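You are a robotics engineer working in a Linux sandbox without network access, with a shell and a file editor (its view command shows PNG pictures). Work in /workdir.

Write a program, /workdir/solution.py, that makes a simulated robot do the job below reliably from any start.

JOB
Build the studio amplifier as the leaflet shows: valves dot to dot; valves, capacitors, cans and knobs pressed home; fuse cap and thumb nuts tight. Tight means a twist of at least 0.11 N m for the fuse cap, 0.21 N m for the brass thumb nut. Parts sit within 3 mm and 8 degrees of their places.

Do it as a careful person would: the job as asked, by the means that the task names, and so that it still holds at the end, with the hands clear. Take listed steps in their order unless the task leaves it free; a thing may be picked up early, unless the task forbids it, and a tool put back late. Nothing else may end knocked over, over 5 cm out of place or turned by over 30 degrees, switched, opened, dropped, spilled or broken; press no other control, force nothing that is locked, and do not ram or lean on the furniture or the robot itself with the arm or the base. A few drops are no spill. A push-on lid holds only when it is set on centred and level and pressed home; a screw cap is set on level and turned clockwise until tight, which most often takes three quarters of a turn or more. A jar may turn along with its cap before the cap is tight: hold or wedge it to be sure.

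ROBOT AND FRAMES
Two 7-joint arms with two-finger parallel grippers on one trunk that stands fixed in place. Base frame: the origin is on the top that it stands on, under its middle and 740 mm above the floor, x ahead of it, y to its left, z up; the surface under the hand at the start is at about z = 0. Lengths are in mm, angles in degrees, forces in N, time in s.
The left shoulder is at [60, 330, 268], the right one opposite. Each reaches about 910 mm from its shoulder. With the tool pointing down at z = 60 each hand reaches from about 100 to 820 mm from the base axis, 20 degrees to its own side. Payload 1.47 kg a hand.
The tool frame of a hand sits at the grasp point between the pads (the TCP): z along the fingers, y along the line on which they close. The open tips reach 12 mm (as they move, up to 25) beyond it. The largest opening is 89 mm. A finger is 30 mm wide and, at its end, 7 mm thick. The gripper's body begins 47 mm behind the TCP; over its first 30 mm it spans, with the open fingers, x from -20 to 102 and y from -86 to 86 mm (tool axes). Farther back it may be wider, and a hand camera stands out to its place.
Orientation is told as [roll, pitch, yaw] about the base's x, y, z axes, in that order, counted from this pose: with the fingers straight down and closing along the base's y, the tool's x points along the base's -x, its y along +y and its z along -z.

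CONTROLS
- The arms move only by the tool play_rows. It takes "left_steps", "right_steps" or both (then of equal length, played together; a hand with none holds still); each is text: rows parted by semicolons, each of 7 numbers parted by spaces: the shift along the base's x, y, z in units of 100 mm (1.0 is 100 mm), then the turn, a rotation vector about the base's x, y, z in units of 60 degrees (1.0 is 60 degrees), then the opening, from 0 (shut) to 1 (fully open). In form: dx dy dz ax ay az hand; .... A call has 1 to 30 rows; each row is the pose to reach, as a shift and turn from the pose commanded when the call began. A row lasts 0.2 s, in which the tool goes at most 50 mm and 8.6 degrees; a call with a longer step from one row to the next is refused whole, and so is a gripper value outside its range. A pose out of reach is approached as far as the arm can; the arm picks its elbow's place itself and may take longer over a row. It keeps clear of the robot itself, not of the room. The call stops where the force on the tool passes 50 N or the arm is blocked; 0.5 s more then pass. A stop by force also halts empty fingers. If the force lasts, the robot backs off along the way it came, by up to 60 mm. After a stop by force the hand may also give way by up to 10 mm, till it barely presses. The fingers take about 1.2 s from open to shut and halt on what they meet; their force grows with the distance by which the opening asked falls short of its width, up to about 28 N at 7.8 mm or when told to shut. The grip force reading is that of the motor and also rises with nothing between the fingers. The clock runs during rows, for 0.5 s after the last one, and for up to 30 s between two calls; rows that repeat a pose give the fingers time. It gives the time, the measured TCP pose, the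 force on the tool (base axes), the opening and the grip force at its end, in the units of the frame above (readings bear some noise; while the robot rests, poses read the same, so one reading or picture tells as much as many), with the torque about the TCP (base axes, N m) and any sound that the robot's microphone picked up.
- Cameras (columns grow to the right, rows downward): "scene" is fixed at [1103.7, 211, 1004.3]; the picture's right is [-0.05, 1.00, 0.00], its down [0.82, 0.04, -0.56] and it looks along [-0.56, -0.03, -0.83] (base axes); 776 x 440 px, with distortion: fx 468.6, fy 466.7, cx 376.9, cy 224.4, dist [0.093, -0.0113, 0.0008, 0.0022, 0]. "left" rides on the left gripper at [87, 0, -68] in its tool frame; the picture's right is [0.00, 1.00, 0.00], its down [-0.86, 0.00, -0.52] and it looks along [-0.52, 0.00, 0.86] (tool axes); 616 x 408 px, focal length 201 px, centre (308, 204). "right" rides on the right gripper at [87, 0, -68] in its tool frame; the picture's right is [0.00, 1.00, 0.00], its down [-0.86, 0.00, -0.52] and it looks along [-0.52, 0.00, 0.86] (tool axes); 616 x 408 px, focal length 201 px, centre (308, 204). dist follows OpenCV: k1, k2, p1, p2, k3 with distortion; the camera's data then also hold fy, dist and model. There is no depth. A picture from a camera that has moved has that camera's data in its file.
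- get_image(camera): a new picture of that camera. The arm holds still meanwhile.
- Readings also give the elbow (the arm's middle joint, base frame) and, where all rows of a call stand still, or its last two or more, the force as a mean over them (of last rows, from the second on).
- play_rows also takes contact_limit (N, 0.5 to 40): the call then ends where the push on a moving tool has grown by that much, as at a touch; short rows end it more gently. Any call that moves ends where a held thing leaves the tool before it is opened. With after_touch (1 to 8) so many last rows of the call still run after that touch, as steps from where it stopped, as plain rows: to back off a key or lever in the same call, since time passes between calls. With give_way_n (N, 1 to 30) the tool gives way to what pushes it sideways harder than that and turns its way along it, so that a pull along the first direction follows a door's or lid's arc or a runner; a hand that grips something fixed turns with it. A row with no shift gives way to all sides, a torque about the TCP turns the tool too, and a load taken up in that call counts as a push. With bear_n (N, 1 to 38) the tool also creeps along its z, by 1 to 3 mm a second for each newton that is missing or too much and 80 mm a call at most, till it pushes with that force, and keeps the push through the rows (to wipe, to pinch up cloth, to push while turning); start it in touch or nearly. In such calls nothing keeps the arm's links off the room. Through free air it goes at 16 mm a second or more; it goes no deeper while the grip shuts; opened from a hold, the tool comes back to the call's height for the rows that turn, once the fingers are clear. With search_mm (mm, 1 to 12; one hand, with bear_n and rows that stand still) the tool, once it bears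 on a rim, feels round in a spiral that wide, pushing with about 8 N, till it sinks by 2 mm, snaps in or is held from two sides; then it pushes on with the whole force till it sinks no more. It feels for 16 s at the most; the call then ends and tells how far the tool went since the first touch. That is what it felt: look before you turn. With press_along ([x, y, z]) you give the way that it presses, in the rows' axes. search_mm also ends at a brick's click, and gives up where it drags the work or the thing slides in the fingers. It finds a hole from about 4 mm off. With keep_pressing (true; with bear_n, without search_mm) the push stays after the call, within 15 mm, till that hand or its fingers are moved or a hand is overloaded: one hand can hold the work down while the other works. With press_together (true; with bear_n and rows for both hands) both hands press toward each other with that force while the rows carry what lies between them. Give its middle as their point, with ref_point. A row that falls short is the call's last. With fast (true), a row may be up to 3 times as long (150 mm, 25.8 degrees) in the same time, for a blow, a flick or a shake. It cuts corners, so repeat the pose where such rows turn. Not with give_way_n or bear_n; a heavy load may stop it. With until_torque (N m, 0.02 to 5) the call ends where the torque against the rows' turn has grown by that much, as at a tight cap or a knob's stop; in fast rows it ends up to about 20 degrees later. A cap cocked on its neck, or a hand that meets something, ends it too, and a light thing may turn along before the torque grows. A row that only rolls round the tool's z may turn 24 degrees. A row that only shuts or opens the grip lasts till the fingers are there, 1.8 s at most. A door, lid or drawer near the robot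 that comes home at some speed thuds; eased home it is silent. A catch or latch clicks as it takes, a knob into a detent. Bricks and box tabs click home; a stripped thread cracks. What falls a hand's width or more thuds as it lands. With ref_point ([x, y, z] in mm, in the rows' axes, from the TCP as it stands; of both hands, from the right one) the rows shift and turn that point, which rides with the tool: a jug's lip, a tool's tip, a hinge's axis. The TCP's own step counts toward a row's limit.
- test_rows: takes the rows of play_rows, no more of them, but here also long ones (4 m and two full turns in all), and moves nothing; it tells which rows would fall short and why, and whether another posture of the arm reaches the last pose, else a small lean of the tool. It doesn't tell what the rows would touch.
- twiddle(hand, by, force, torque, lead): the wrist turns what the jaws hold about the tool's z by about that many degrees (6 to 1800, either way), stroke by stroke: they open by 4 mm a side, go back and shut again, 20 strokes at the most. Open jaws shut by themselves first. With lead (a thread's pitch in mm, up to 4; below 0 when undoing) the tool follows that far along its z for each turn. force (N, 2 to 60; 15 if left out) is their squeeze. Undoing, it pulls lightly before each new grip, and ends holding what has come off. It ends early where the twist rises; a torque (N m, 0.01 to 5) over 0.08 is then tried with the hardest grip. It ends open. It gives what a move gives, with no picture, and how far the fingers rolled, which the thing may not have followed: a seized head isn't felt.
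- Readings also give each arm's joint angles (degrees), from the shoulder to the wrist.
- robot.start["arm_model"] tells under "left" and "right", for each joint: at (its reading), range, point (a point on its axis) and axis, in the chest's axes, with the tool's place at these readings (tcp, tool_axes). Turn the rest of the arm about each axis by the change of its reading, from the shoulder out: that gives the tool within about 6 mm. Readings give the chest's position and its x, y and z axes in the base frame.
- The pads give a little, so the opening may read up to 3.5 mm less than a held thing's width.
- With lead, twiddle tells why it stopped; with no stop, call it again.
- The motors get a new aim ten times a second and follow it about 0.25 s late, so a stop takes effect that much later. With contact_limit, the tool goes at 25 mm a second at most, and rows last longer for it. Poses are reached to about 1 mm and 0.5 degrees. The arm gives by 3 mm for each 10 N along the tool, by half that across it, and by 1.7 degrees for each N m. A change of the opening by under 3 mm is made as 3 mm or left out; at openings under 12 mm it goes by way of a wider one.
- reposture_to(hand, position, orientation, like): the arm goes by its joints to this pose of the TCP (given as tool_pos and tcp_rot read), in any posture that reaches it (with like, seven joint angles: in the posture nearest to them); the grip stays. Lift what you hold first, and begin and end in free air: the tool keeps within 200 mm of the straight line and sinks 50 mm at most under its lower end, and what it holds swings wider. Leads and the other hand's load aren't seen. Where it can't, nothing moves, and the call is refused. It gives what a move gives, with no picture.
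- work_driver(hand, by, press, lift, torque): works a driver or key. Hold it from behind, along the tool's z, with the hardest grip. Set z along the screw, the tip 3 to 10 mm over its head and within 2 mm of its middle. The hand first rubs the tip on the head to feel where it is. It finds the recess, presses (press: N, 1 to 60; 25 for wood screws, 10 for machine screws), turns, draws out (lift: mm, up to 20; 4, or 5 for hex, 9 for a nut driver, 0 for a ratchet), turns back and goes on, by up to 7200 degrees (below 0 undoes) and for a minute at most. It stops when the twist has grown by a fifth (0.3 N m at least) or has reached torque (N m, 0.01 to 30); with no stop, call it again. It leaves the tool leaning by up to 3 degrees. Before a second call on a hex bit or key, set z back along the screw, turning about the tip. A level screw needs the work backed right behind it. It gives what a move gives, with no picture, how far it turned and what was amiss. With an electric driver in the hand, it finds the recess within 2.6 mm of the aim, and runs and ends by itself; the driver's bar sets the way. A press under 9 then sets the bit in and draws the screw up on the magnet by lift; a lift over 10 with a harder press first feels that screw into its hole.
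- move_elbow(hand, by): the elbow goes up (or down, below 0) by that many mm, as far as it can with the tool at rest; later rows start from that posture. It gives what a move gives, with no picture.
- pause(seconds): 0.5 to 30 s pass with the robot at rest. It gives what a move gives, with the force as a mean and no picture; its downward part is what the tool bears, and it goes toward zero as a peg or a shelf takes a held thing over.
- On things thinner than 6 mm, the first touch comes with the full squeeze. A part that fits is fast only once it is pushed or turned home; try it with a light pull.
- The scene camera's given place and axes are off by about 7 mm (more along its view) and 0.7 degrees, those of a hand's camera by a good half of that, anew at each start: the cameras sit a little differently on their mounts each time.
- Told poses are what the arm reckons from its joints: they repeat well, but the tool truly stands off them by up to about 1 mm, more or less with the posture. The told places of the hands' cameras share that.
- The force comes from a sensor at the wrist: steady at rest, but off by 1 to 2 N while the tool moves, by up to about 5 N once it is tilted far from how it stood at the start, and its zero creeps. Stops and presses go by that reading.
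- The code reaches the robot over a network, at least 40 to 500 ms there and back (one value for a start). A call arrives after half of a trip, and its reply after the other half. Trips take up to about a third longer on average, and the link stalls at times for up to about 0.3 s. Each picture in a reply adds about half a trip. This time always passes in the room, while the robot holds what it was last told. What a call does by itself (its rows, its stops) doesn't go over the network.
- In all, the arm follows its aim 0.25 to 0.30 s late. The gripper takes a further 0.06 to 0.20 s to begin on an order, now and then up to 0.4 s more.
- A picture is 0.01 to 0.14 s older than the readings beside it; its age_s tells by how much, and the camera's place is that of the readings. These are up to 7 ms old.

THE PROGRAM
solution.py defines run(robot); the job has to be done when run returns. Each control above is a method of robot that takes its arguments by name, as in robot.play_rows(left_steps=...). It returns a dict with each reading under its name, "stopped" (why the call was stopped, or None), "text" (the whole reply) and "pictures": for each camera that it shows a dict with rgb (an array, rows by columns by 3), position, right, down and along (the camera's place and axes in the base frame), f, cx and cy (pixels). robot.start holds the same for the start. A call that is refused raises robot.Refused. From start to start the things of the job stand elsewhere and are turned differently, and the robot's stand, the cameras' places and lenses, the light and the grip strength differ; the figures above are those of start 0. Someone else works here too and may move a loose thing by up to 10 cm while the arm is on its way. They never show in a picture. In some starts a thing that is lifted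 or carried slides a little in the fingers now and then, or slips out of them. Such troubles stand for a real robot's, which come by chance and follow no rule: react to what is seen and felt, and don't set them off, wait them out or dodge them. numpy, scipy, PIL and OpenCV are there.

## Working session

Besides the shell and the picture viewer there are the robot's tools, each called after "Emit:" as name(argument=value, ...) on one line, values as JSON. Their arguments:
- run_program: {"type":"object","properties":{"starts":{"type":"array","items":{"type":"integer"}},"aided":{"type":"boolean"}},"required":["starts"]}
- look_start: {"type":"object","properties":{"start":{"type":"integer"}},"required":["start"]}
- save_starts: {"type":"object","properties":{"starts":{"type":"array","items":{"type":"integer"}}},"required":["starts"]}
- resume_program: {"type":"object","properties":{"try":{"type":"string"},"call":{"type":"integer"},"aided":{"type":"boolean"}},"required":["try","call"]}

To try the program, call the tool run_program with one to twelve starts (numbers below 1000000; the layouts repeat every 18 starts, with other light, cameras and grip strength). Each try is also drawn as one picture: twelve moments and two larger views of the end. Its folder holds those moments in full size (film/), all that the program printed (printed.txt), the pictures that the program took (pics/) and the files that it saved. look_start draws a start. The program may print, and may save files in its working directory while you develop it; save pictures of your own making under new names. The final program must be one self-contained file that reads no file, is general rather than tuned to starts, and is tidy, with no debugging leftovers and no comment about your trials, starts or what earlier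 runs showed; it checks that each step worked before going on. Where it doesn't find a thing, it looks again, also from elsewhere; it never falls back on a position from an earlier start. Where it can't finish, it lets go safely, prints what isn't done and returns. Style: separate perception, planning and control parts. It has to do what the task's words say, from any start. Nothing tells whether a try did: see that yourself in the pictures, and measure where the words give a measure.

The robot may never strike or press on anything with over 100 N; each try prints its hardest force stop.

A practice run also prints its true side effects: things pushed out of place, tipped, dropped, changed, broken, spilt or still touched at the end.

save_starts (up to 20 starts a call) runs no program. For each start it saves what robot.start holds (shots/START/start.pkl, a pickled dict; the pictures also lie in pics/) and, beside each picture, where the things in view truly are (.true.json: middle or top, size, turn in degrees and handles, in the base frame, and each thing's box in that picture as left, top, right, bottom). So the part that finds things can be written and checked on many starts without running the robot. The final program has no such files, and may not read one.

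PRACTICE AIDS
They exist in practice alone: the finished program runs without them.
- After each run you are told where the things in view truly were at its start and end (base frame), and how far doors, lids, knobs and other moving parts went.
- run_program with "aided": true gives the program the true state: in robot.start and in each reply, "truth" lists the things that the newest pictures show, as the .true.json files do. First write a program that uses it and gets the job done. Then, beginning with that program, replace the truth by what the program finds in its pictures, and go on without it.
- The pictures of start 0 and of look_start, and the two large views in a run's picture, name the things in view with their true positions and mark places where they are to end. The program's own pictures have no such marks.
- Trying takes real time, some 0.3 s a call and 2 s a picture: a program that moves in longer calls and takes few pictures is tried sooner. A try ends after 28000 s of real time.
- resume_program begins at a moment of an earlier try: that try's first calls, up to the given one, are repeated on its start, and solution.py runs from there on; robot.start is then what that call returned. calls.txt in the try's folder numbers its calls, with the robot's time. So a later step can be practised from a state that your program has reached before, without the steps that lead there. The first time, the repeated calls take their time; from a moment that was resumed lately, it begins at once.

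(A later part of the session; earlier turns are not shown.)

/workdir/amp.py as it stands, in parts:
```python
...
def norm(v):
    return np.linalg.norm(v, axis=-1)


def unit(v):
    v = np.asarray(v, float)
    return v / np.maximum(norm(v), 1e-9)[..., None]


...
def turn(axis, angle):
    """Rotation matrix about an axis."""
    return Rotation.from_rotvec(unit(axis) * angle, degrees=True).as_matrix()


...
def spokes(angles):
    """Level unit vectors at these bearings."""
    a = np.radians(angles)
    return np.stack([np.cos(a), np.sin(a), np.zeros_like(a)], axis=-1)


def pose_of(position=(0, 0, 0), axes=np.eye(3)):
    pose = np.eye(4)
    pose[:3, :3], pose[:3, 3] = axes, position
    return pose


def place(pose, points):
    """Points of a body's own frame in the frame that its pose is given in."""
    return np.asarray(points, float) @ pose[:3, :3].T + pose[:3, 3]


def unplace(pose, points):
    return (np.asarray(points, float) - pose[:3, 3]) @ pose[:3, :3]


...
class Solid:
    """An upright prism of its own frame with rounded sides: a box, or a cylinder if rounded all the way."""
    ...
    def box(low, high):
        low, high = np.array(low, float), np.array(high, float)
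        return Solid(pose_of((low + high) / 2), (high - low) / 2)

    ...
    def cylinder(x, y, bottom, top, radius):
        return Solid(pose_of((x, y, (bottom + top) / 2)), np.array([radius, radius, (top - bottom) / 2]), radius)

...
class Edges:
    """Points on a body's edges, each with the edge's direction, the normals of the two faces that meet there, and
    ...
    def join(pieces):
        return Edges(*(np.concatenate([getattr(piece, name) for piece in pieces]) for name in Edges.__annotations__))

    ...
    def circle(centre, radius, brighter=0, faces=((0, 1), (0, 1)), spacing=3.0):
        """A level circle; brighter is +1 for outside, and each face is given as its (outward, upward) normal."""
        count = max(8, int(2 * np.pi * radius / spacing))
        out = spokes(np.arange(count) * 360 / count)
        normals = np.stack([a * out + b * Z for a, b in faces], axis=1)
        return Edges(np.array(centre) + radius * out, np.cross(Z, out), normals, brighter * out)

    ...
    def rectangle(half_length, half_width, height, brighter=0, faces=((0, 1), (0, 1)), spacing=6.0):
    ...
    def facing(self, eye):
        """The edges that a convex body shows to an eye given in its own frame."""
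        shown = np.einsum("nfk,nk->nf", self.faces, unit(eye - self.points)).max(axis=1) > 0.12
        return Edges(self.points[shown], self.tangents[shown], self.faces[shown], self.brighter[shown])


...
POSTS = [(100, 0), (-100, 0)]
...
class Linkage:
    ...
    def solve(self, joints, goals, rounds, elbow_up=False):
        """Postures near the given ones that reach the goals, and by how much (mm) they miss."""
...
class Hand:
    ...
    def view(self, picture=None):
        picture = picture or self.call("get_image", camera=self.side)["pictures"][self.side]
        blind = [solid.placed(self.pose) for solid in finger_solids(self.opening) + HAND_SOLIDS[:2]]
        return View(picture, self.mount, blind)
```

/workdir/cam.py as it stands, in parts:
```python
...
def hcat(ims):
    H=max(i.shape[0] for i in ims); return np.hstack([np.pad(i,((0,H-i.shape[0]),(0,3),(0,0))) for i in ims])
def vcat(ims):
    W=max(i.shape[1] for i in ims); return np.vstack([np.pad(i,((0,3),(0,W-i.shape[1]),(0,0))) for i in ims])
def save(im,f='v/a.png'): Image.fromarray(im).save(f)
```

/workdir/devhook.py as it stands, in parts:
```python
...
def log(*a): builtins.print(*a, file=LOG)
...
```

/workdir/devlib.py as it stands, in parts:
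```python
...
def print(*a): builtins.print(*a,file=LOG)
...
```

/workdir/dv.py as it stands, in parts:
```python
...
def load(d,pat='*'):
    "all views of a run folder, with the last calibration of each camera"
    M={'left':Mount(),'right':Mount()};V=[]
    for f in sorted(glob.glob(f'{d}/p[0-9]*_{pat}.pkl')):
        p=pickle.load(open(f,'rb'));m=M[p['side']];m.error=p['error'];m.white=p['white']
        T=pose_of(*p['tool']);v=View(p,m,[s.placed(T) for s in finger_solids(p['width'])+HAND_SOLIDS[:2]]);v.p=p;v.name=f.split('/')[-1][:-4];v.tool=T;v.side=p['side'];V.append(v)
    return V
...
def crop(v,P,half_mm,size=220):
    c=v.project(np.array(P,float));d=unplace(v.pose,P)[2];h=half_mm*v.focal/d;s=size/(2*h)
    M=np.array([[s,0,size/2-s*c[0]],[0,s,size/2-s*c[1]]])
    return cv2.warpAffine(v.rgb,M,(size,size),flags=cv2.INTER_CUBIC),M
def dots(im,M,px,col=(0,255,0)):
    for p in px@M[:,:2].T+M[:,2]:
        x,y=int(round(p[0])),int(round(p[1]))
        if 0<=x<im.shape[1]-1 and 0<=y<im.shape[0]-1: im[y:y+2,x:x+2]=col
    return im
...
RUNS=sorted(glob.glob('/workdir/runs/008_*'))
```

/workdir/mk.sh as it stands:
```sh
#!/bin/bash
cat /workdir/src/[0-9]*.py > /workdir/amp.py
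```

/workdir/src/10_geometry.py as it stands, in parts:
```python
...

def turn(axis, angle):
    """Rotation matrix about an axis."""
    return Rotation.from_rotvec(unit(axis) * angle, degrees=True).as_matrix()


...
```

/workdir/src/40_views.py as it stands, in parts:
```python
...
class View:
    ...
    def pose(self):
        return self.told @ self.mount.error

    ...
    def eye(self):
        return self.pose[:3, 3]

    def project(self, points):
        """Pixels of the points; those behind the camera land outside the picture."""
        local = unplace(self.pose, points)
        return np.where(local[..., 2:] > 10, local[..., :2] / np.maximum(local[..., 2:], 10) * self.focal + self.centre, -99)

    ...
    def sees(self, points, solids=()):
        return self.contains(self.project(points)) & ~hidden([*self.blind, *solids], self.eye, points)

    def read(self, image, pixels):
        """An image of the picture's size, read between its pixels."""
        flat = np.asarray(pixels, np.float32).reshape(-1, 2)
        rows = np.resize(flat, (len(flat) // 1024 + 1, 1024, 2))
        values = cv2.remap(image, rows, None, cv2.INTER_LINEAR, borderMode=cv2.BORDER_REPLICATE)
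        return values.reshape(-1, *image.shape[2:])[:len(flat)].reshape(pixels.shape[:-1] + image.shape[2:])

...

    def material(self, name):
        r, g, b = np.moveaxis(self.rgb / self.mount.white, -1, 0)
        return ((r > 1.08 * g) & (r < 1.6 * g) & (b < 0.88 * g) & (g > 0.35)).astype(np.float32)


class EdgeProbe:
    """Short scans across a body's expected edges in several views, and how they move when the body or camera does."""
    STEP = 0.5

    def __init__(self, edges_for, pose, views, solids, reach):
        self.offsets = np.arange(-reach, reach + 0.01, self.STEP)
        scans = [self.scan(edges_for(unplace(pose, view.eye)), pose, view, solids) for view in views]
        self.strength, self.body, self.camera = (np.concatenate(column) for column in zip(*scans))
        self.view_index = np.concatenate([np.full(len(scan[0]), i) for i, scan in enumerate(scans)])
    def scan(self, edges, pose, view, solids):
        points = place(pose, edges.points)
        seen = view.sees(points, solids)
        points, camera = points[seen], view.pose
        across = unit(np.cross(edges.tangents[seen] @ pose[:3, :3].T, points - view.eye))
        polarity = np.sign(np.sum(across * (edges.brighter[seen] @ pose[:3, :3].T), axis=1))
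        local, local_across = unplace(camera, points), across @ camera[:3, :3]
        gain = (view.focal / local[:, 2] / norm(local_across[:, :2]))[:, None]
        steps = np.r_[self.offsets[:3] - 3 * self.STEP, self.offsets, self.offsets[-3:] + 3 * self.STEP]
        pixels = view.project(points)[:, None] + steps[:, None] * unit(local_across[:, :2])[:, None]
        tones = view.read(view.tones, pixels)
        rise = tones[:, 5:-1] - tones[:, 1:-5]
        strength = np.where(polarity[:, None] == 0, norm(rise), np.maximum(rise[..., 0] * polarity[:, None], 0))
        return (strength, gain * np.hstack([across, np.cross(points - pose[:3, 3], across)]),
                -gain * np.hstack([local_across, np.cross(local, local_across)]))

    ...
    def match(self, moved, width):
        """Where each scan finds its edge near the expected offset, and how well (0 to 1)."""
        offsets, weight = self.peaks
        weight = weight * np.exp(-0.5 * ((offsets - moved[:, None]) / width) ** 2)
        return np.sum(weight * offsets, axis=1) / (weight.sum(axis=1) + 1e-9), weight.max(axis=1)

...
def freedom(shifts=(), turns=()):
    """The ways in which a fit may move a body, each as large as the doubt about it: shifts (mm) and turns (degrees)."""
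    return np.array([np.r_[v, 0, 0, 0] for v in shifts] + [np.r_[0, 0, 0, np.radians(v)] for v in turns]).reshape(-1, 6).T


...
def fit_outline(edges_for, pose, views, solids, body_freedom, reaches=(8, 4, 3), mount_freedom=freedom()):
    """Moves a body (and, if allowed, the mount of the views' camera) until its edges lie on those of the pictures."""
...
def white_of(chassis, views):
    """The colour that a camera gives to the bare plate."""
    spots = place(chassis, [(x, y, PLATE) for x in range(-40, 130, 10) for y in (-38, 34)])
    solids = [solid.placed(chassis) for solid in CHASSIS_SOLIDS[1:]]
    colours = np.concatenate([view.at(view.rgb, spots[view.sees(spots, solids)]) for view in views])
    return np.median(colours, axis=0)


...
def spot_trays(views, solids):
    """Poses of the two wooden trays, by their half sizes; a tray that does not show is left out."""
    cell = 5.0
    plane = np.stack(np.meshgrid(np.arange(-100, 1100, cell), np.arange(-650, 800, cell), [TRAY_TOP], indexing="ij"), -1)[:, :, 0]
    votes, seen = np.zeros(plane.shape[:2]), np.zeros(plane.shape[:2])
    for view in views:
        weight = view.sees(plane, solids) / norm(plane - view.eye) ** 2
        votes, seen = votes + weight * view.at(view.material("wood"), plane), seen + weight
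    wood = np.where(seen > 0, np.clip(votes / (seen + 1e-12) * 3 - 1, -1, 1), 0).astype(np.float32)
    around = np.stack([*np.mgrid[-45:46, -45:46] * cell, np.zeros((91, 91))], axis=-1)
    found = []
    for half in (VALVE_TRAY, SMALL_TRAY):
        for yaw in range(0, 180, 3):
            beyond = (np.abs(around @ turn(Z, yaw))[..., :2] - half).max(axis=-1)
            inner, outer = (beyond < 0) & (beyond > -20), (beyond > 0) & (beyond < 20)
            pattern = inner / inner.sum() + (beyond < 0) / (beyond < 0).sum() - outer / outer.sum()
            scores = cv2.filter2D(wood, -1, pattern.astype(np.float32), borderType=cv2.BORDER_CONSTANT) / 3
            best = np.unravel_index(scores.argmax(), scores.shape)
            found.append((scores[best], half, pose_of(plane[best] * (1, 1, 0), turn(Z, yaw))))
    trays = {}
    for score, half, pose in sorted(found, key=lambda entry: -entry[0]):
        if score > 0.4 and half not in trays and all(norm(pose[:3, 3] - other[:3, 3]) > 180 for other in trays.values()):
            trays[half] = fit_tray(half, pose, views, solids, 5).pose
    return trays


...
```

View /workdir/v/a.png

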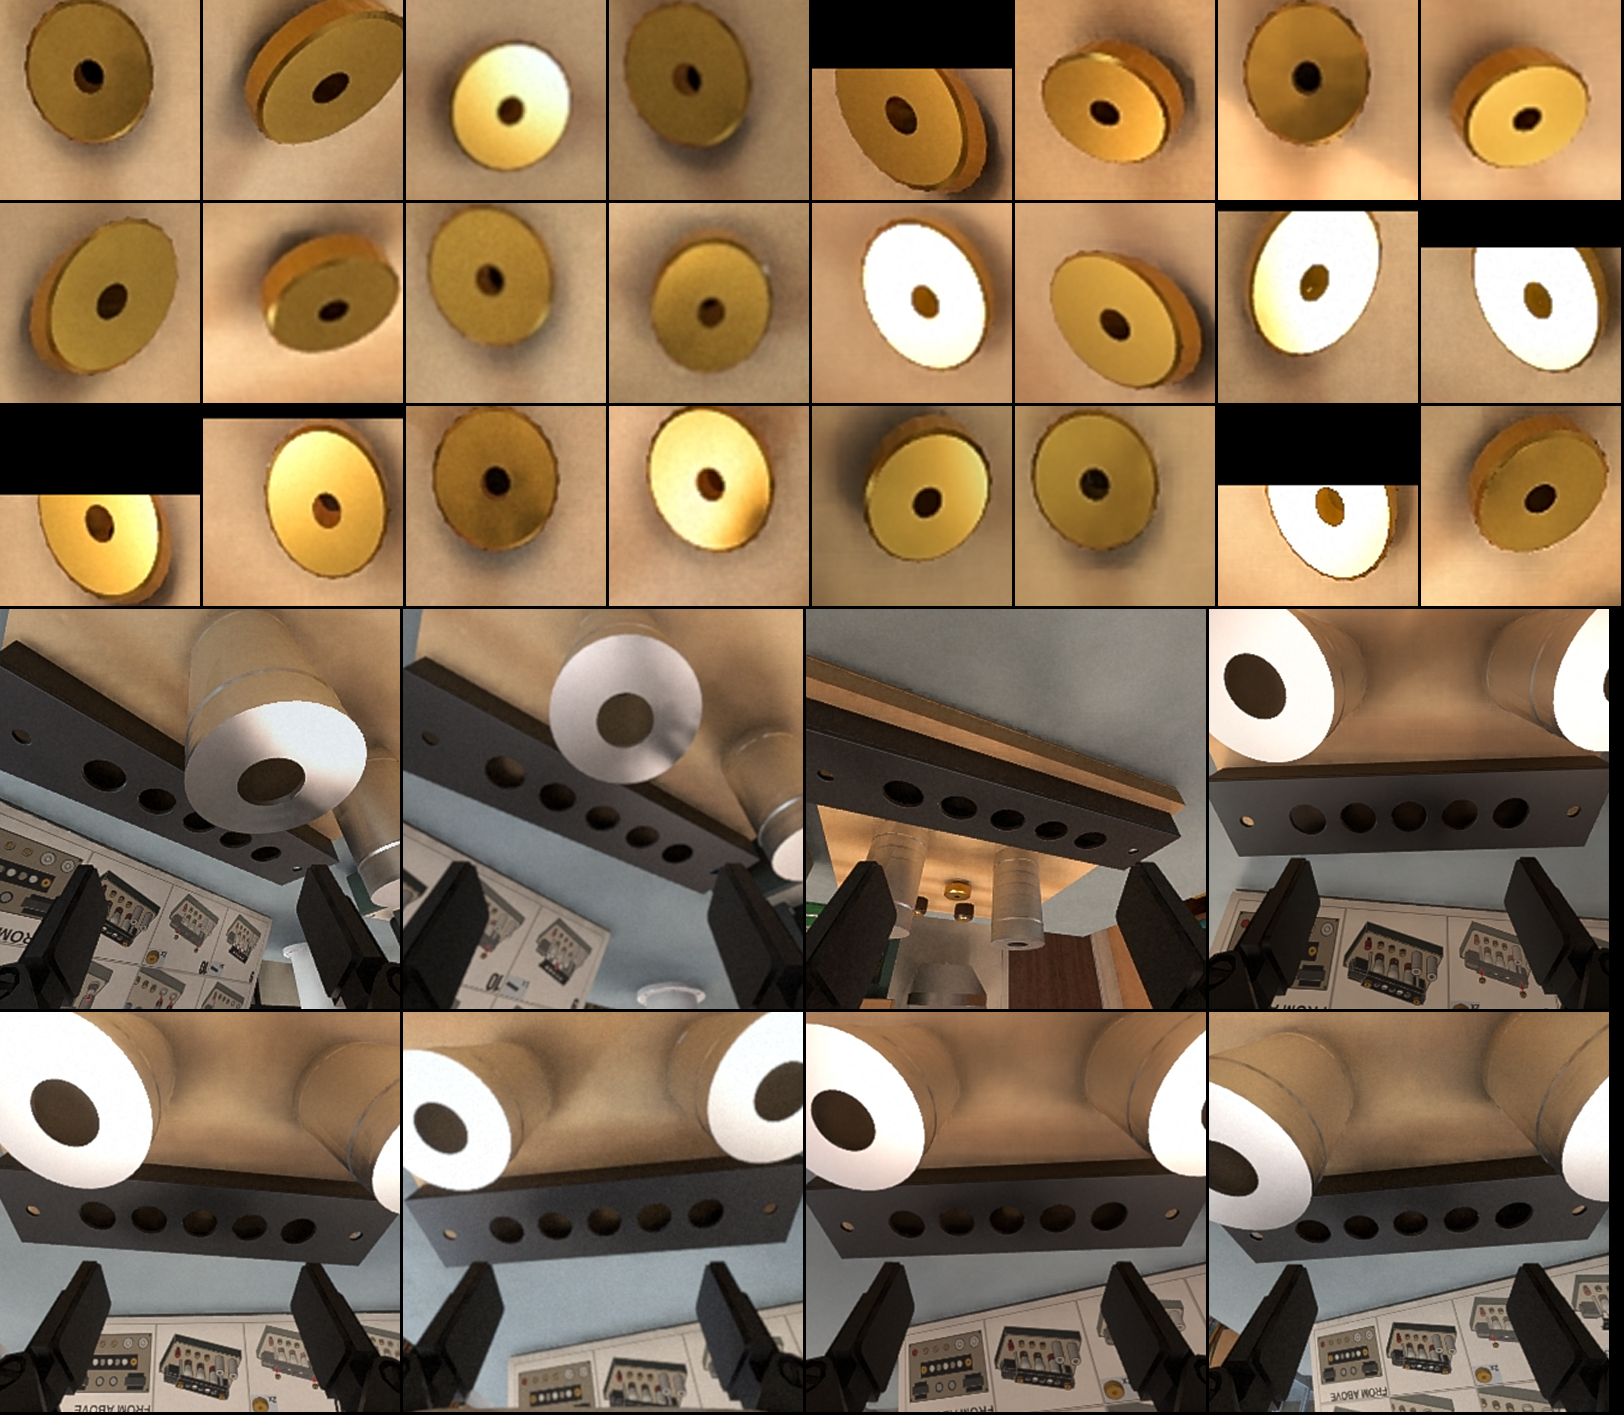

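```bash
cd /workdir && cat > src/35_parts.py <<'E'
class Curve:
    """A smooth surface of revolution, given by (radius, height) pairs from the bottom up."""

    def __init__(self, *profile):
        profile = np.array(profile, float)
        run = np.r_[0, np.cumsum(norm(np.diff(profile, axis=0)))]
        at = np.linspace(0, run[-1], int(run[-1] / 2.5) + 2)
        rings = np.stack([np.interp(at, run, column) for column in profile.T], axis=1)
        slope = unit(np.gradient(rings, axis=0))[:, None, :, None]
        out = spokes(np.arange(0, 360, 10))
        self.points = rings[:, None, :1] * out + rings[:, None, 1:] * Z
        self.normals = slope[:, :, 1] * out - slope[:, :, 0] * Z

    def contour(self, eye):
        """Where the surface turns away from an eye."""
        table = np.dstack([np.sum(self.normals * (eye - self.points), axis=-1), self.points, self.normals])
        found = []
        for a, b in ((table[:-1], table[1:]), (table, np.roll(table, 1, axis=1))):
            crossing = a[..., 0] * b[..., 0] < 0
            a, b = a[crossing], b[crossing]
            found.append(a + (b - a) * (a[:, :1] / (a[:, :1] - b[:, :1])))
        points, normals = np.split(np.concatenate(found)[:, 1:], 2, axis=1)
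        return Edges(points, unit(np.cross(normals, points - eye)), np.stack([normals] * 2, axis=1), 0 * points)


def dome(radius, height, top):
    return [(radius * np.cos(a), height + (top - height) * np.sin(a)) for a in np.linspace(0, 1.45, 8)]


def top_rim(radius, height):
    return Edges.circle((0, 0, height), radius, faces=((0, 1), (1, 0)), spacing=2.5)


def bottom_rim(radius, height):
    return Edges.circle((0, 0, height), radius, faces=((0, -1), (1, 0)), spacing=2.5)


def disc(radius, height, brighter=0, x=0):
    return Edges.circle((x, 0, height), radius, brighter, spacing=2.0)


@dataclass(eq=False)
class Kind:
    """A sort of part. Its frame has its origin at its foot, z along its axis and a valve's dot toward -y."""
    name: str
    solids: list
    curves: list
    rims: list
    cues: list               # (point, colour): what pictures show there; the first one is searched for
    pins: float = 0.0        # how far its pins stand out below its body

    @cached_property
    def height(self):
        return max(solid.pose[2, 3] + solid.half[2] for solid in self.solids)

    @cached_property
    def radius(self):
        return max(solid.half[1] for solid in self.solids)

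    def outline(self, eye):
        return Edges.join([rim.facing(eye) for rim in self.rims] + [curve.contour(eye) for curve in self.curves])


def stack(*steps):
    """Cylinders on one another, each as (radius, top), from the foot up."""
    return [Solid.cylinder(0, 0, bottom, top, radius)
            for bottom, (radius, top) in zip([0] + [top for _, top in steps], steps)]


def on_axis(*cues):
    return [(height * Z, colour) for height, colour in cues]


KNOB = Kind("knob", stack((13, 18)), [Curve((13, 0), (13, 15))], [bottom_rim(13, 0), disc(9.3, 18, -1)],
            on_axis((6, "dark"), (18, "brass")))
FUSE = Kind("fuse", stack((5, 38)), [Curve((5, 0), (5, 38))], [top_rim(5, 38), bottom_rim(5, 0)],
            on_axis((35, "detail"), (26, "detail"), (17, "detail")))
CAP = Kind("fuse cap", stack((12.7, 26)), [Curve((12.5, 0), (12.5, 26))], [top_rim(12.5, 26), bottom_rim(12.5, 0)],
           on_axis((13, "red"), (3, "red"), (23, "red")))
CAPACITOR = Kind("capacitor", stack((9, 13), (16.5, 85)), [Curve((16, 13), (16, 84))],
                 [top_rim(16, 84), disc(13, 85), bottom_rim(16, 13),
                  Edges.circle((0, 0, 17), 16, faces=((1, 0), (1, 0)))],
                 on_axis((48, "blue"), (30, "blue"), (66, "blue"), (13, "dark")), pins=13)
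DRIVER = Kind("driver valve", stack((9, 14), (14.5, 38), (13.5, 80)),
              [Curve((14.5, 14), (14.5, 38)), Curve((13.3, 38), *dome(13.3, 68, 80))],
              [bottom_rim(14.5, 14), top_rim(14.5, 38)],
              on_axis((26, "dark"), (48, "dim"), (58, "dim"), (72, "detail")), pins=14)
CAN = Kind("shield can", stack((21.8, 74)), [Curve((21, 0), (21, 74))],
           [top_rim(21, 74), disc(8, 74, +1), bottom_rim(21, 0)],
           [(74 * Z, "dark"), *((74 * Z + 15 * out, "metal") for out in spokes([0, 90, 180, 270]))])
OUTPUT = Kind("output valve", stack((9, 14), (16, 45), (22.5, 98), (15, 117)),
              [Curve((16, 14), (16, 39)),
               Curve((15, 39), (16.5, 50), (21, 66), (22.5, 78), (21, 88), (15.5, 98), *dome(14, 104, 117))],
              [bottom_rim(16, 14), top_rim(16, 39)],
              on_axis((26, "brown"), (58, "dim"), (76, "dim"), (108, "detail")), pins=14)
RECTIFIER = Kind("rectifier valve", stack((9, 14), (16, 39), (18, 107)),
                 [Curve((16, 14), (16, 39)), Curve((15.5, 39), (18, 47), *dome(18, 91, 107))],
                 [bottom_rim(16, 14), top_rim(16, 39)],
                 on_axis((26, "red"), (58, "dim"), (74, "dim"), (98, "detail")), pins=14)
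GUARD = Kind("valve guard", [Solid.box((-116, -28, 0), (116, 28, 21))], [],
             [Edges.rectangle(116, 28, 21, faces=((0, 1), (1, 0)), spacing=4),
              *(disc(3.6, 21, x=x) for x, _ in POSTS)],
             [(np.array([x, y, 18.0]), "dim") for x in (0, -50, 50, -105, 105) for y in (0, -18, 18)])
NUT = Kind("thumb nut", stack((14.3, 16)), [Curve((14.2, 8), (14.2, 15))],
           [top_rim(14, 16), bottom_rim(14.2, 8), disc(3.3, 16, +1)],
           [(13 * Z, "brass"), *((16 * Z + 9 * out, "brass") for out in spokes([0, 90, 180, 270]))])


E
./mk.sh; cat >> dv.py <<'E'
KINDS={'can capacitor':CAPACITOR,'driver valve':DRIVER,'rectifier valve':RECTIFIER,'output valve':OUTPUT,'fluted knob':KNOB,'fuse cap':CAP,'shield can':CAN,'cartridge fuse':FUSE,'valve guard':GUARD,'nut':NUT}
def upright_pose(t): return pose_of((*t['centre'][:2],t['foot_top_z'][0]),turn(Z,t['yaw']))
def overlay(v,K,P,half=None,size=260,col=(0,255,0)):
    im,M=crop(v,place(P,(0,0,K.height/2)),half or max(K.height*.55,K.solids[0].half[0]*1.1)+10,size)
    return dots(im,M,v.project(place(P,K.outline(unplace(P,v.eye)).points)),col)
def with_nuts(tr):
    t=[t for t in tr if t['name']=='fuse cap'][0];T=pose_of(t['centre'],turn(Z,t['yaw']))
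    return tr+[dict(name='nut',centre=place(T,q),yaw=t['yaw'],tilt=0,foot_top_z=[20,36],size=[28,28,16]) for q in((-160,70,-5),(-80,70,-5))]
E
cat > t.py <<'E'
from dv import *
rows={};res={}
for d in RUNS:
    V=load(d);tr=with_nuts(pickle.load(open(d+'/start.pkl','rb'))['truth'])
    for t in tr:
        if t['name'] not in KINDS or t['tilt']>2: continue
        K=KINDS[t['name']];P=upright_pose(t);c=np.array(t['centre'])
        W=[v for v in V[2:] if v.sees(c[None])[0] and norm(c-v.eye)<300 and (v.side=='right')==(c[0]<520)]
        if len(W)<2: continue
        F=fit_outline(K.outline,P,W,[],freedom([2*X,2*Y,0.5*Z],[1*Z] if K is GUARD else []),(6,3))
        if norm(F.pose[:3,3]-P[:3,3])>4: print(d[-2:],K.name,'off',F.pose[:3,3]-P[:3,3],round(F.support,2));continue
        W.sort(key=lambda v:norm(c-v.eye))
        res.setdefault(K.name,[]).append(np.r_[F.pose[:3,3]-P[:3,3],F.support])
        rows.setdefault(K.name,[]).append(overlay(W[len(rows.get(K.name,[]))%2],K,F.pose,size=300))
for k,r in res.items(): print(k,len(r),np.mean(r,0),np.std(r,0),np.min(r,0)[3])
R=[hcat(r[:6]) for r in rows.values()]
save(vcat(R[:5]));save(vcat(R[5:]),'v/b.png')
E
python t.py
```

```text
19 thumb nut off [-3.54 -3.84 -0.57] 0.45
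21 thumb nut off [-0.65 -3.95 -1.35] 0.34
22 thumb nut off [-1.79 -3.96 -0.8 ] 0.44
23 thumb nut off [-1.72 -4.67 -1.37] 0.53
25 thumb nut off [-2.31 -4.29 -0.83] 0.55
28 thumb nut off [-3.36 -2.73 -0.73] 0.31
29 thumb nut off [-2.12 -4.95 -1.49] 0.57
30 thumb nut off [-1.87 -5.6  -1.27] 0.46
31 thumb nut off [-1.52 -4.55 -0.74] 0.4
33 thumb nut off [-2.27 -4.71 -1.15] 0.49
34 thumb nut off [ 0.42 -3.61 -1.69] 0.56
35 thumb nut off [-1.85 -4.   -0.69] 0.51
fuse 12 [ 0.28  0.28 -0.4   0.4 ] [0.78 0.67 0.19 0.04] 0.3341861625790304
valve guard 12 [-0.08  0.37 -0.14  0.63] [0.96 0.67 0.37 0.04] 0.5428232315982343
capacitor 16 [-0.01 -0.21  0.38  0.55] [0.61 0.72 0.3  0.06] 0.4463274634850442
driver valve 20 [ 0.11 -0.05  0.84  0.53] [0.59 0.59 0.23 0.07] 0.40463131031297794
output valve 24 [ 0.1  -0.05  0.92  0.49] [0.53 0.69 0.39 0.04] 0.4359285076522438
knob 36 [0.04 0.02 0.46 0.5 ] [0.67 0.78 0.24 0.06] 0.38279658263607513
shield can 24 [0.04 0.2  0.47 0.45] [0.95 0.76 0.36 0.06] 0.2555265785600621
fuse cap 12 [ 0.27  0.07 -0.07  0.6 ] [0.71 0.67 0.38 0.07] 0.4243059006837247
thumb nut 12 [ 1.19 -1.59 -1.22  0.57] [1.16 0.74 0.41 0.12] 0.1961758369178572
rectifier valve 8 [-0.06  0.35  0.7   0.54] [0.58 0.53 0.25 0.03] 0.4665031536594288
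```

View /workdir/v/a.png

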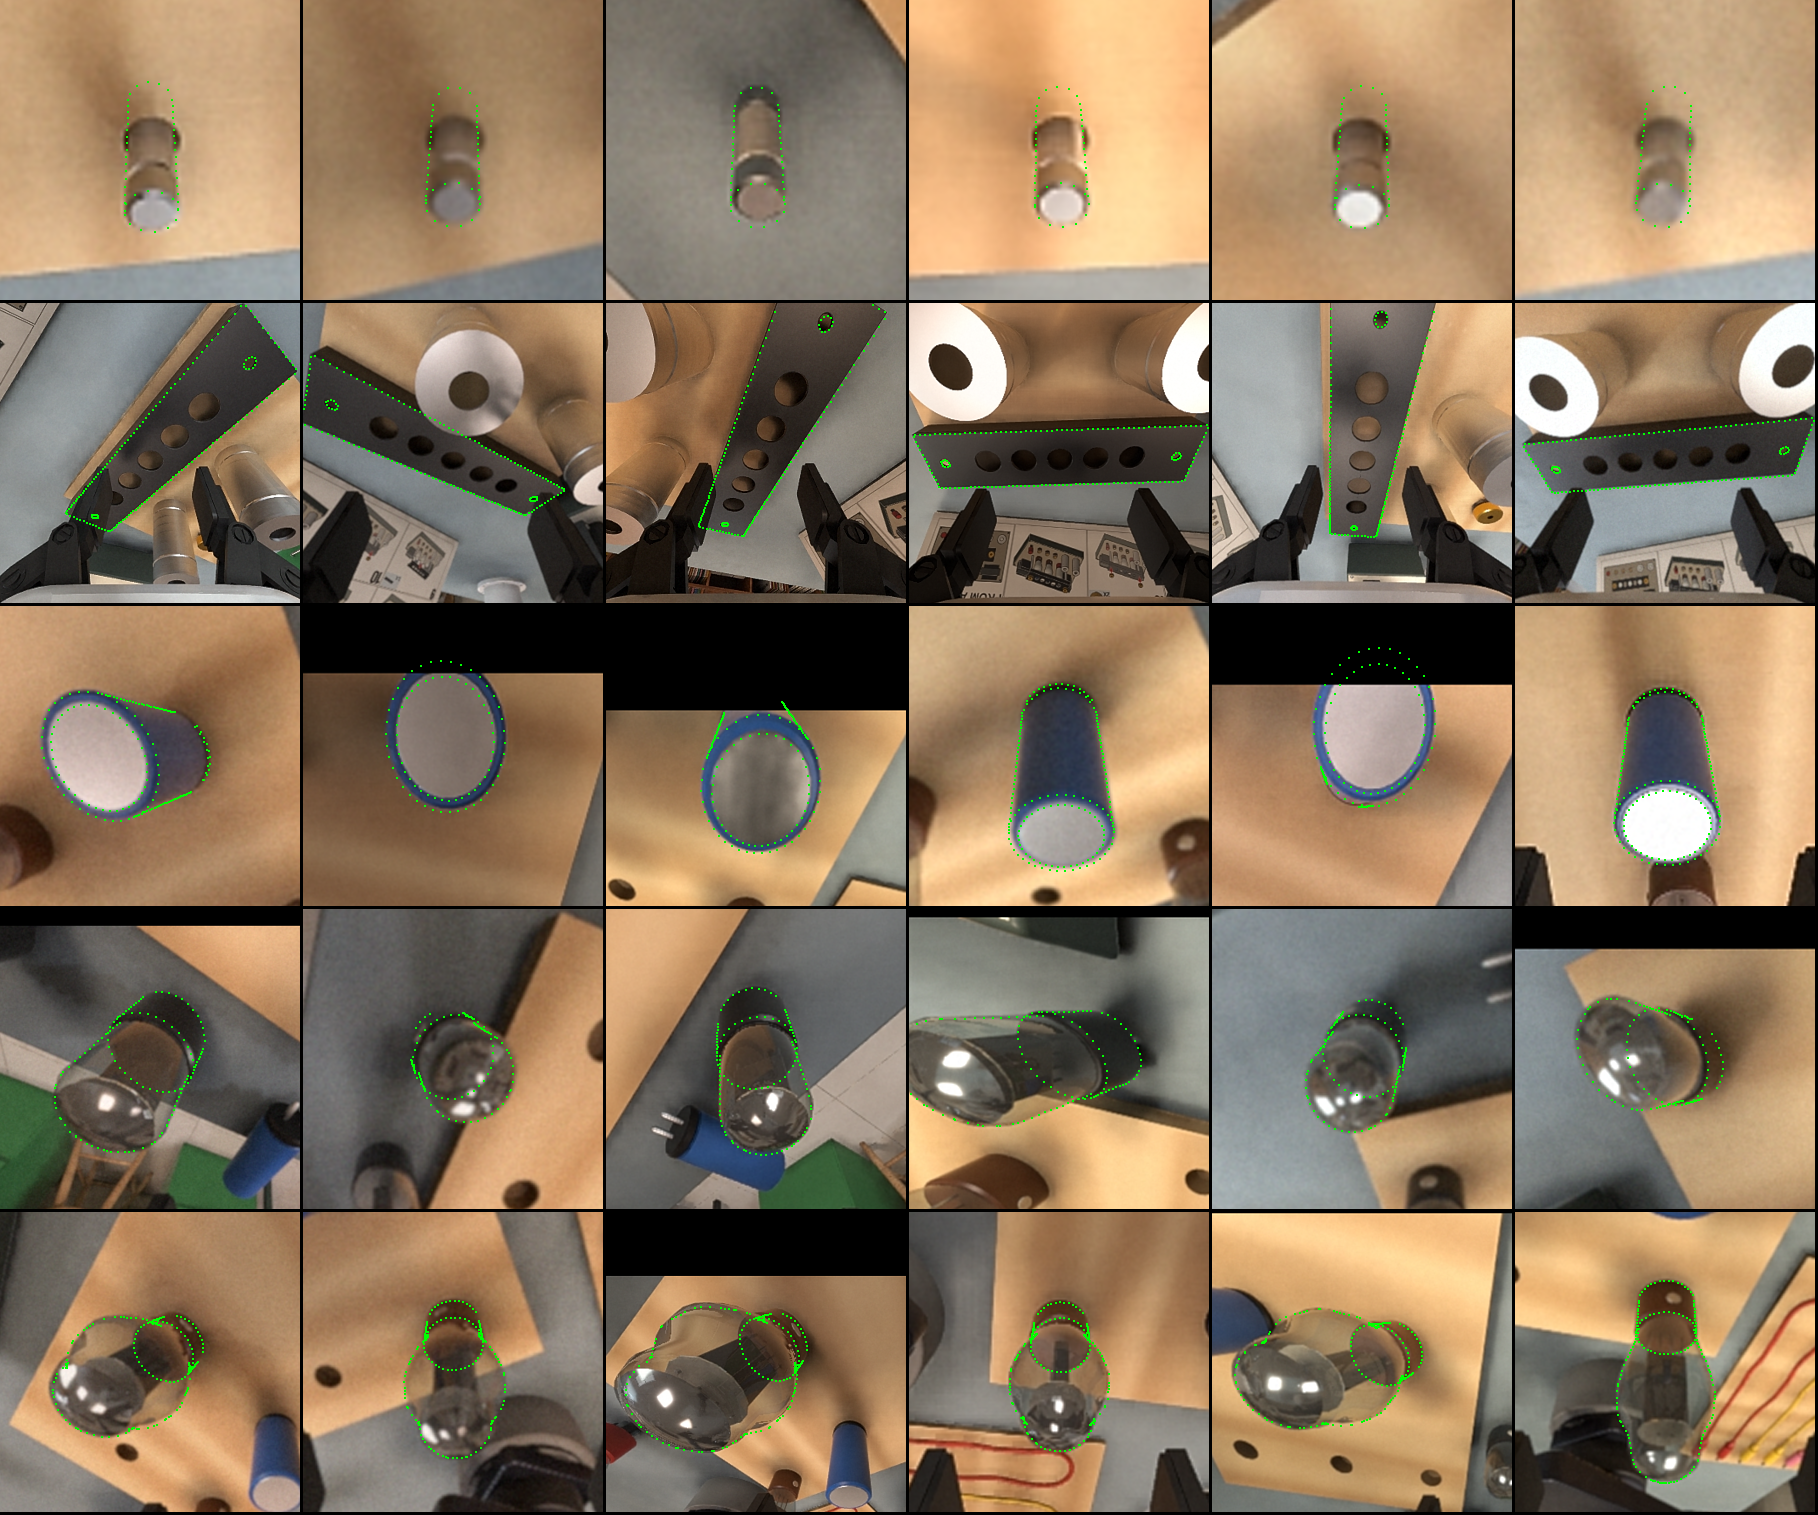

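```bash
cd /workdir && python - <<'E'
import re
p='src/40_views.py';s=open(p).read()
s=s.replace("""        seen = view.sees(points, solids)
        points, camera""","""        seen = np.flatnonzero(view.sees(points, solids))
        seen = seen[np.unique(view.project(points[seen]) // 2 @ (1, 1000), return_index=True)[1]]
        points, camera""")
open(p,'w').write(s)
E
./mk.sh; cat > prof.py <<'E'
from dv import *
R={};nut=[]
for d in RUNS:
    V=load(d);tr=with_nuts(pickle.load(open(d+'/start.pkl','rb'))['truth'])
    for t in tr:
        if t['name'] not in KINDS or t['tilt']>2: continue
        K=KINDS[t['name']];P=upright_pose(t);c=np.array(t['centre'])
        W=[v for v in V[2:] if v.sees(c[None])[0] and norm(c-v.eye)<260 and (v.side=='right')==(c[0]<520)]
        if len(W)<2: continue
        tray=[Solid.box((-2000,-2000,0),(2000,2000,20))] if P[2,3]>2 and K is not GUARD else []
        F=fit_outline(K.outline,P,W,tray,freedom([3*X,3*Y],[1*Z] if K is GUARD else []),(8,4,3))
        if K is NUT: nut.append((F.pose[:3,3]-P[:3,3])@P[:3,:3])
        elif norm(F.pose[:3,3]-P[:3,3])>3: continue
        for v in W:
            eye=unplace(F.pose,v.eye)
            for i,E in enumerate([r.facing(eye) for r in K.rims]+[q.contour(eye) for q in K.curves]):
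                pts=place(F.pose,E.points);ok=np.flatnonzero(v.sees(pts,tray))
                if len(ok)<3: continue
                ok=ok[np.unique(v.project(pts[ok])//2@(1,1000),return_index=True)[1]]
                pr=EdgeProbe(lambda e:E,F.pose,[v],tray,4);f,q=pr.match(np.zeros(len(ok)),1.6)
                o,w=pr.peaks;f=o[np.arange(len(o)),np.argmax(w*np.exp(-.5*(o/2)**2),1)]
                out=unit(E.points[ok]*(1,1,0))@F.pose[:3,:3].T
                R.setdefault((K.name,i,i<len(K.rims)),[]).append(np.c_[f,q,np.sum(pr.body[:,:3]*out,1),pr.body[:,2],E.points[ok,2],norm(E.points[ok,:2])])
for (n,i,rim),r in R.items():
    r=np.concatenate(r)
    if rim:
        x=np.zeros(2)
        for it in range(20):
            w=r[:,1]/(1+((r[:,0]-r[:,2:4]@x)/.7)**2)**2;A=r[:,2:4].T*w;x=np.linalg.solve(A@r[:,2:4]+1e-3*np.eye(2),A@r[:,0])
        print(n,'rim r,h',r[0,5].round(1),r[0,4],'->',(r[0,5]+x[0]).round(2),(r[0,4]+x[1]).round(2),'q',r[:,1].mean().round(2),len(r))
    else:
        o=[]
        for h in np.arange(0,120,5):
            s=r[(r[:,4]>=h)&(r[:,4]<h+5)]
            if len(s)>15: s=s[s[:,1]>0.2];o.append(f"{s[:,4].mean():.0f}:{s[:,5].mean():.1f}{np.median(s[:,0]/s[:,2]):+.1f}")
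        print(n,'curve',' '.join(o))
print(np.median(nut[::2],0),np.median(nut[1::2],0))
E
python prof.py
```

```text
fuse rim r,h 5.0 38.0 -> 4.84 37.55 q 0.73 890
fuse curve 2:5.0-0.1 8:5.0-0.1 14:5.0+0.3 18:5.0+0.1 23:5.0-0.4 27:5.0-0.4 32:5.0-0.2 37:5.0-0.2
valve guard rim r,h 117.4 21.0 -> 117.41 20.91 q 0.78 6825
valve guard rim r,h 103.0 21.0 -> 103.28 21.13 q 0.66 435
valve guard rim r,h 97.0 21.0 -> 97.12 21.14 q 0.73 470
capacitor rim r,h 16.0 84.0 -> 16.01 84.0 q 0.77 5320
capacitor rim r,h 13.0 85.0 -> 13.27 85.12 q 0.74 5253
capacitor rim r,h 16.0 13.0 -> 16.27 14.65 q 0.84 1816
capacitor rim r,h 16.0 17.0 -> 16.07 15.42 q 0.79 1522
capacitor curve 13:16.0+0.2 17:16.0+0.3 22:16.0-0.2 27:16.0-0.5 31:16.0-0.5 37:16.0-0.5 44:16.0-0.5 49:16.0-0.4 53:16.0-0.4 58:16.0-0.4 63:16.0-0.4 68:16.0-0.4 73:16.0-0.4 78:16.0-0.4 83:16.0-0.1
driver valve rim r,h 14.5 14.0 -> 14.45 15.48 q 0.7 1860
driver valve rim r,h 14.5 38.0 -> 14.5 38.36 q 0.63 4971
driver valve curve 14:14.5-0.6 18:14.5-0.5 22:14.5-0.5 27:14.5-0.5 32:14.5-0.5 37:14.5-0.2
driver valve curve 38:13.3+0.1 42:13.3+0.1 46:13.3+0.1 52:13.3+0.1 59:13.3+0.2 63:13.3+0.2 68:13.2+0.2 73:11.9+0.2 77:8.7+0.4
output valve rim r,h 16.0 14.0 -> 16.74 15.57 q 0.8 2296
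output valve rim r,h 16.0 39.0 -> 16.34 39.42 q 0.59 6239
output valve curve 14:16.0+0.3 17:16.0+0.3 22:16.0+0.3 28:16.0+0.4 33:16.0+0.4 38:16.0+0.5
output valve curve 39:15.0-0.0 43:15.5+0.2 48:16.2+0.2 52:17.1+0.4 57:18.5+0.1 63:20.0-0.1 67:21.0-0.3 72:21.7+0.0 77:22.3+0.0 82:21.9+0.3 88:20.8-0.2 93:18.1-0.1 98:15.8+0.2 102:14.4+0.4 108:13.2+0.3 112:10.3+0.2 116:5.6+1.3
knob rim r,h 13.0 0.0 -> 12.79 0.94 q 0.75 2459
knob rim r,h 9.3 18.0 -> 9.17 17.9 q 0.73 5594
knob curve 2:13.0-0.7 8:13.0-0.6 12:13.0-0.5 15:13.0-0.5
shield can rim r,h 21.0 74.0 -> 20.89 74.18 q 0.67 6270
shield can rim r,h 8.0 74.0 -> 7.67 74.13 q 0.7 3057
shield can rim r,h 21.0 0.0 -> 21.02 0.98 q 0.42 2740
shield can curve 2:20.9-0.4 9:20.9-0.3 14:20.9-0.2 19:20.9-0.5 23:20.9-0.4 28:20.9-0.4 33:20.9-0.4 38:20.9-0.3 43:20.9-0.4 48:20.9-0.3 53:20.9-0.3 58:20.9-0.1 63:20.9-0.2 68:20.9-0.3 73:20.9-0.2
fuse cap rim r,h 12.5 26.0 -> 12.46 25.54 q 0.77 1842
fuse cap rim r,h 12.5 0.0 -> 12.35 0.58 q 0.84 684
fuse cap curve 2:12.5-0.4 8:12.5-0.1 13:12.5-0.0 18:12.5-0.0 22:12.5+0.1 26:12.5-0.0
thumb nut rim r,h 14.0 16.0 -> 13.8 15.41 q 0.68 5940
thumb nut rim r,h 14.2 8.0 -> 13.77 6.79 q 0.69 2217
thumb nut rim r,h 3.3 16.0 -> 2.9 15.82 q 0.74 1674
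thumb nut curve 8:14.2-0.3 12:14.2-0.2 15:14.2-0.2
rectifier valve rim r,h 16.0 14.0 -> 16.69 14.89 q 0.82 283
rectifier valve rim r,h 16.0 39.0 -> 16.0 39.68 q 0.58 786
rectifier valve curve 14:16.0+0.3 17:16.0+0.2 22:16.0+0.3 28:16.0+0.4 33:16.0+0.6 38:16.0+0.8
rectifier valve curve 39:15.5-0.6 43:16.8-0.0 47:17.8+0.2 52:18.0+0.2 57:18.0+0.3 62:18.0+0.2 67:18.0+0.0 72:18.0-0.1 77:18.0-0.0 82:18.0-0.1 87:18.0-0.1 92:17.8-0.0 98:16.1+0.3 103:12.0+1.0 106:7.0+0.6
fuse rim r,h 5.0 0.0 -> 5.33 1.73 q 0.7 40
[ 0.63 -2.82  0.  ] [-4.85 -2.38  0.  ]
```

```bash
cd /workdir && python - <<'E'
p='src/35_parts.py';s=open(p).read()
i=s.index('KNOB = Kind')
s=s[:i]+'''KNOB = Kind("knob", stack((13, 18)), [Curve((12.5, 0), (12.5, 15))], [bottom_rim(12.6, 0.6), disc(9.2, 17.9, -1)],
            on_axis((6, "dark"), (18, "brass")))
FUSE = Kind("fuse", stack((5, 38)), [Curve((4.8, 0), (4.8, 37))], [top_rim(4.8, 37.6), bottom_rim(4.8, 0.5)],
            on_axis((35, "detail"), (26, "detail"), (17, "detail")))
CAP = Kind("fuse cap", stack((12.7, 26)), [Curve((12.4, 0), (12.4, 25))], [top_rim(12.4, 25.6), bottom_rim(12.4, 0.5)],
           on_axis((13, "red"), (3, "red"), (23, "red")))
CAPACITOR = Kind("capacitor", stack((9, 13), (16.5, 85)), [Curve((15.7, 18), (15.7, 84))],
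                 [top_rim(15.9, 84), disc(13.2, 85), bottom_rim(16.2, 14.3)],
                 on_axis((48, "blue"), (30, "blue"), (66, "blue"), (13, "dark")), pins=13)
DRIVER = Kind("driver valve", stack((9, 14), (14.5, 38), (13.5, 80)),
              [Curve((14.1, 15), (14.1, 38)), Curve((13.4, 38), *dome(13.5, 68, 80.4))],
              [bottom_rim(14.2, 15), top_rim(14.4, 38.3)],
              on_axis((26, "dark"), (48, "dim"), (58, "dim"), (72, "detail")), pins=14)
CAN = Kind("shield can", stack((21.8, 74)), [Curve((20.7, 0), (20.7, 74))],
           [top_rim(20.9, 74), disc(7.7, 74, +1), bottom_rim(20.8, 0.6)],
           [(74 * Z, "dark"), *((74 * Z + 15 * out, "metal") for out in spokes([0, 90, 180, 270]))])
OUTPUT = Kind("output valve", stack((9, 14), (16.5, 45), (22.5, 98), (15, 117)),
              [Curve((16.4, 15), (16.4, 39)),
               Curve((15, 39), (16.8, 50), (20.8, 66), (22.6, 79), (20.9, 88), (15.6, 98), *dome(14.3, 104, 118))],
              [bottom_rim(16.4, 15), top_rim(16.3, 39.4)],
              on_axis((26, "brown"), (58, "dim"), (76, "dim"), (108, "detail")), pins=14)
RECTIFIER = Kind("rectifier valve", stack((9, 14), (16.5, 39), (18, 107)),
                 [Curve((16.4, 15), (16.4, 39)), Curve((15.2, 39), (18.1, 47), *dome(18, 91, 108))],
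                 [bottom_rim(16.4, 15), top_rim(16.2, 39.5)],
                 on_axis((26, "red"), (58, "dim"), (74, "dim"), (98, "detail")), pins=14)
GUARD = Kind("valve guard", [Solid.box((-116, -28, 0), (116, 28, 21))], [],
             [Edges.rectangle(116, 28, 21, faces=((0, 1), (1, 0)), spacing=4),
              *(disc(3.6, 21, x=x) for x, _ in POSTS)],
             [(np.array([x, y, 18.0]), "dim") for x in (0, -50, 50, -105, 105) for y in (0, -18, 18)])
NUT = Kind("thumb nut", stack((14.3, 16)), [Curve((14, 7), (14, 15))],
           [top_rim(13.8, 15.5), bottom_rim(13.9, 7), disc(3, 15.9, +1)],
           [(13 * Z, "brass"), *((16 * Z + 9 * out, "brass") for out in spokes([0, 90, 180, 270]))])


'''
open(p,'w').write(s)
p='src/40_views.py';s=open(p).read()
i=s.index('    def material(');j=s.index('class EdgeProbe')
s=s[:i]+'''    @cached_property
    def colours(self):
        """For each kind of surface, how much (0 to 1) every pixel looks like it."""
        r, g, b = np.moveaxis(cv2.GaussianBlur((self.rgb / self.mount.white).astype(np.float32), (0, 0), 0.7) + 0.02, -1, 0)
        light, redness, blueness = np.maximum(r, np.maximum(g, b)), np.log(r / g), np.log(b / g)
        contrast = norm(self.tones - cv2.medianBlur(self.tones, 5)) + norm(self.tones - cv2.blur(self.tones, (9, 9)))
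        maps = {"blue": ramp(blueness - redness, 0.25, 0.5),
                "red": ramp(redness, 0.45, 0.7) * ramp(blueness, -0.45, -0.25),
                "brown": ramp(redness, 0.22, 0.38) * ramp(blueness, -0.15, -0.3) * ramp(light, 0.6, 0.45),
                "dark": ramp(light, 0.42, 0.26) * ramp(abs(redness), 0.55, 0.35),
                "dim": ramp(light, 0.6, 0.38),
                "brass": np.maximum(ramp(blueness, -0.45, -0.65) * ramp(light, 0.28, 0.4), ramp(g, 1.05, 1.15)),
                "metal": ramp(blueness, -0.2, -0.1) * ramp(light, 0.35, 0.5),
                "wood": ramp(redness, 0.06, 0.13) * ramp(abs(blueness + 0.33), 0.25, 0.17) * ramp(light, 0.42, 0.55),
                "detail": ramp(cv2.blur(contrast, (3, 3)), 0.03, 0.1)}
        return {name: (255 * values).astype(np.uint8) for name, values in maps.items()}


'''+s[j:]
s=s.replace('view.at(view.material("wood"), plane)','view.at(view.colours["wood"], plane) / 255')
s=s.replace('''    """The colour that a camera gives to the bare plate."""''','''    """The colour that a camera gives to white, judged by the cream of the bare plate."""''').replace("return np.median(colours, axis=0)","return np.median(colours, axis=0) / (1.05, 1.0, 0.9)")
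open(p,'w').write(s)
p='src/10_geometry.py';s=open(p).read()
s=s.replace('''def turn(axis''','''def ramp(value, none, full):
    return np.clip((value - none) / (full - none), 0, 1)


def turn(axis''')
open(p,'w').write(s)
p='dv.py';s=open(p).read()
s=s.replace("m.white=p['white']","m.white=p['white']/((1.05,1,.9) if '/008_' in '/'+d else 1)")
open(p,'w').write(s)
E
./mk.sh; cat > t.py <<'E'
from dv import *
R=[]
for d,n in((RUNS[2],11),(RUNS[5],-12),(RUNS[8],10),(RUNS[2],-12)):
    V=load(d);v=V[n];c=v.colours
    R.append(hcat([v.rgb,np.dstack([c['red'],c['brown'],c['blue']]),np.dstack([c['dark'],c['brass'],c['dim']//2])]))
    R.append(hcat([np.dstack([c['wood'],c['wood']//2,c['metal']//2]),np.dstack([c['detail']]*3)]))
save(vcat(R[::2]));save(vcat(R[1::2]),'v/b.png')
E
python t.py
```

```text
(no output)
```

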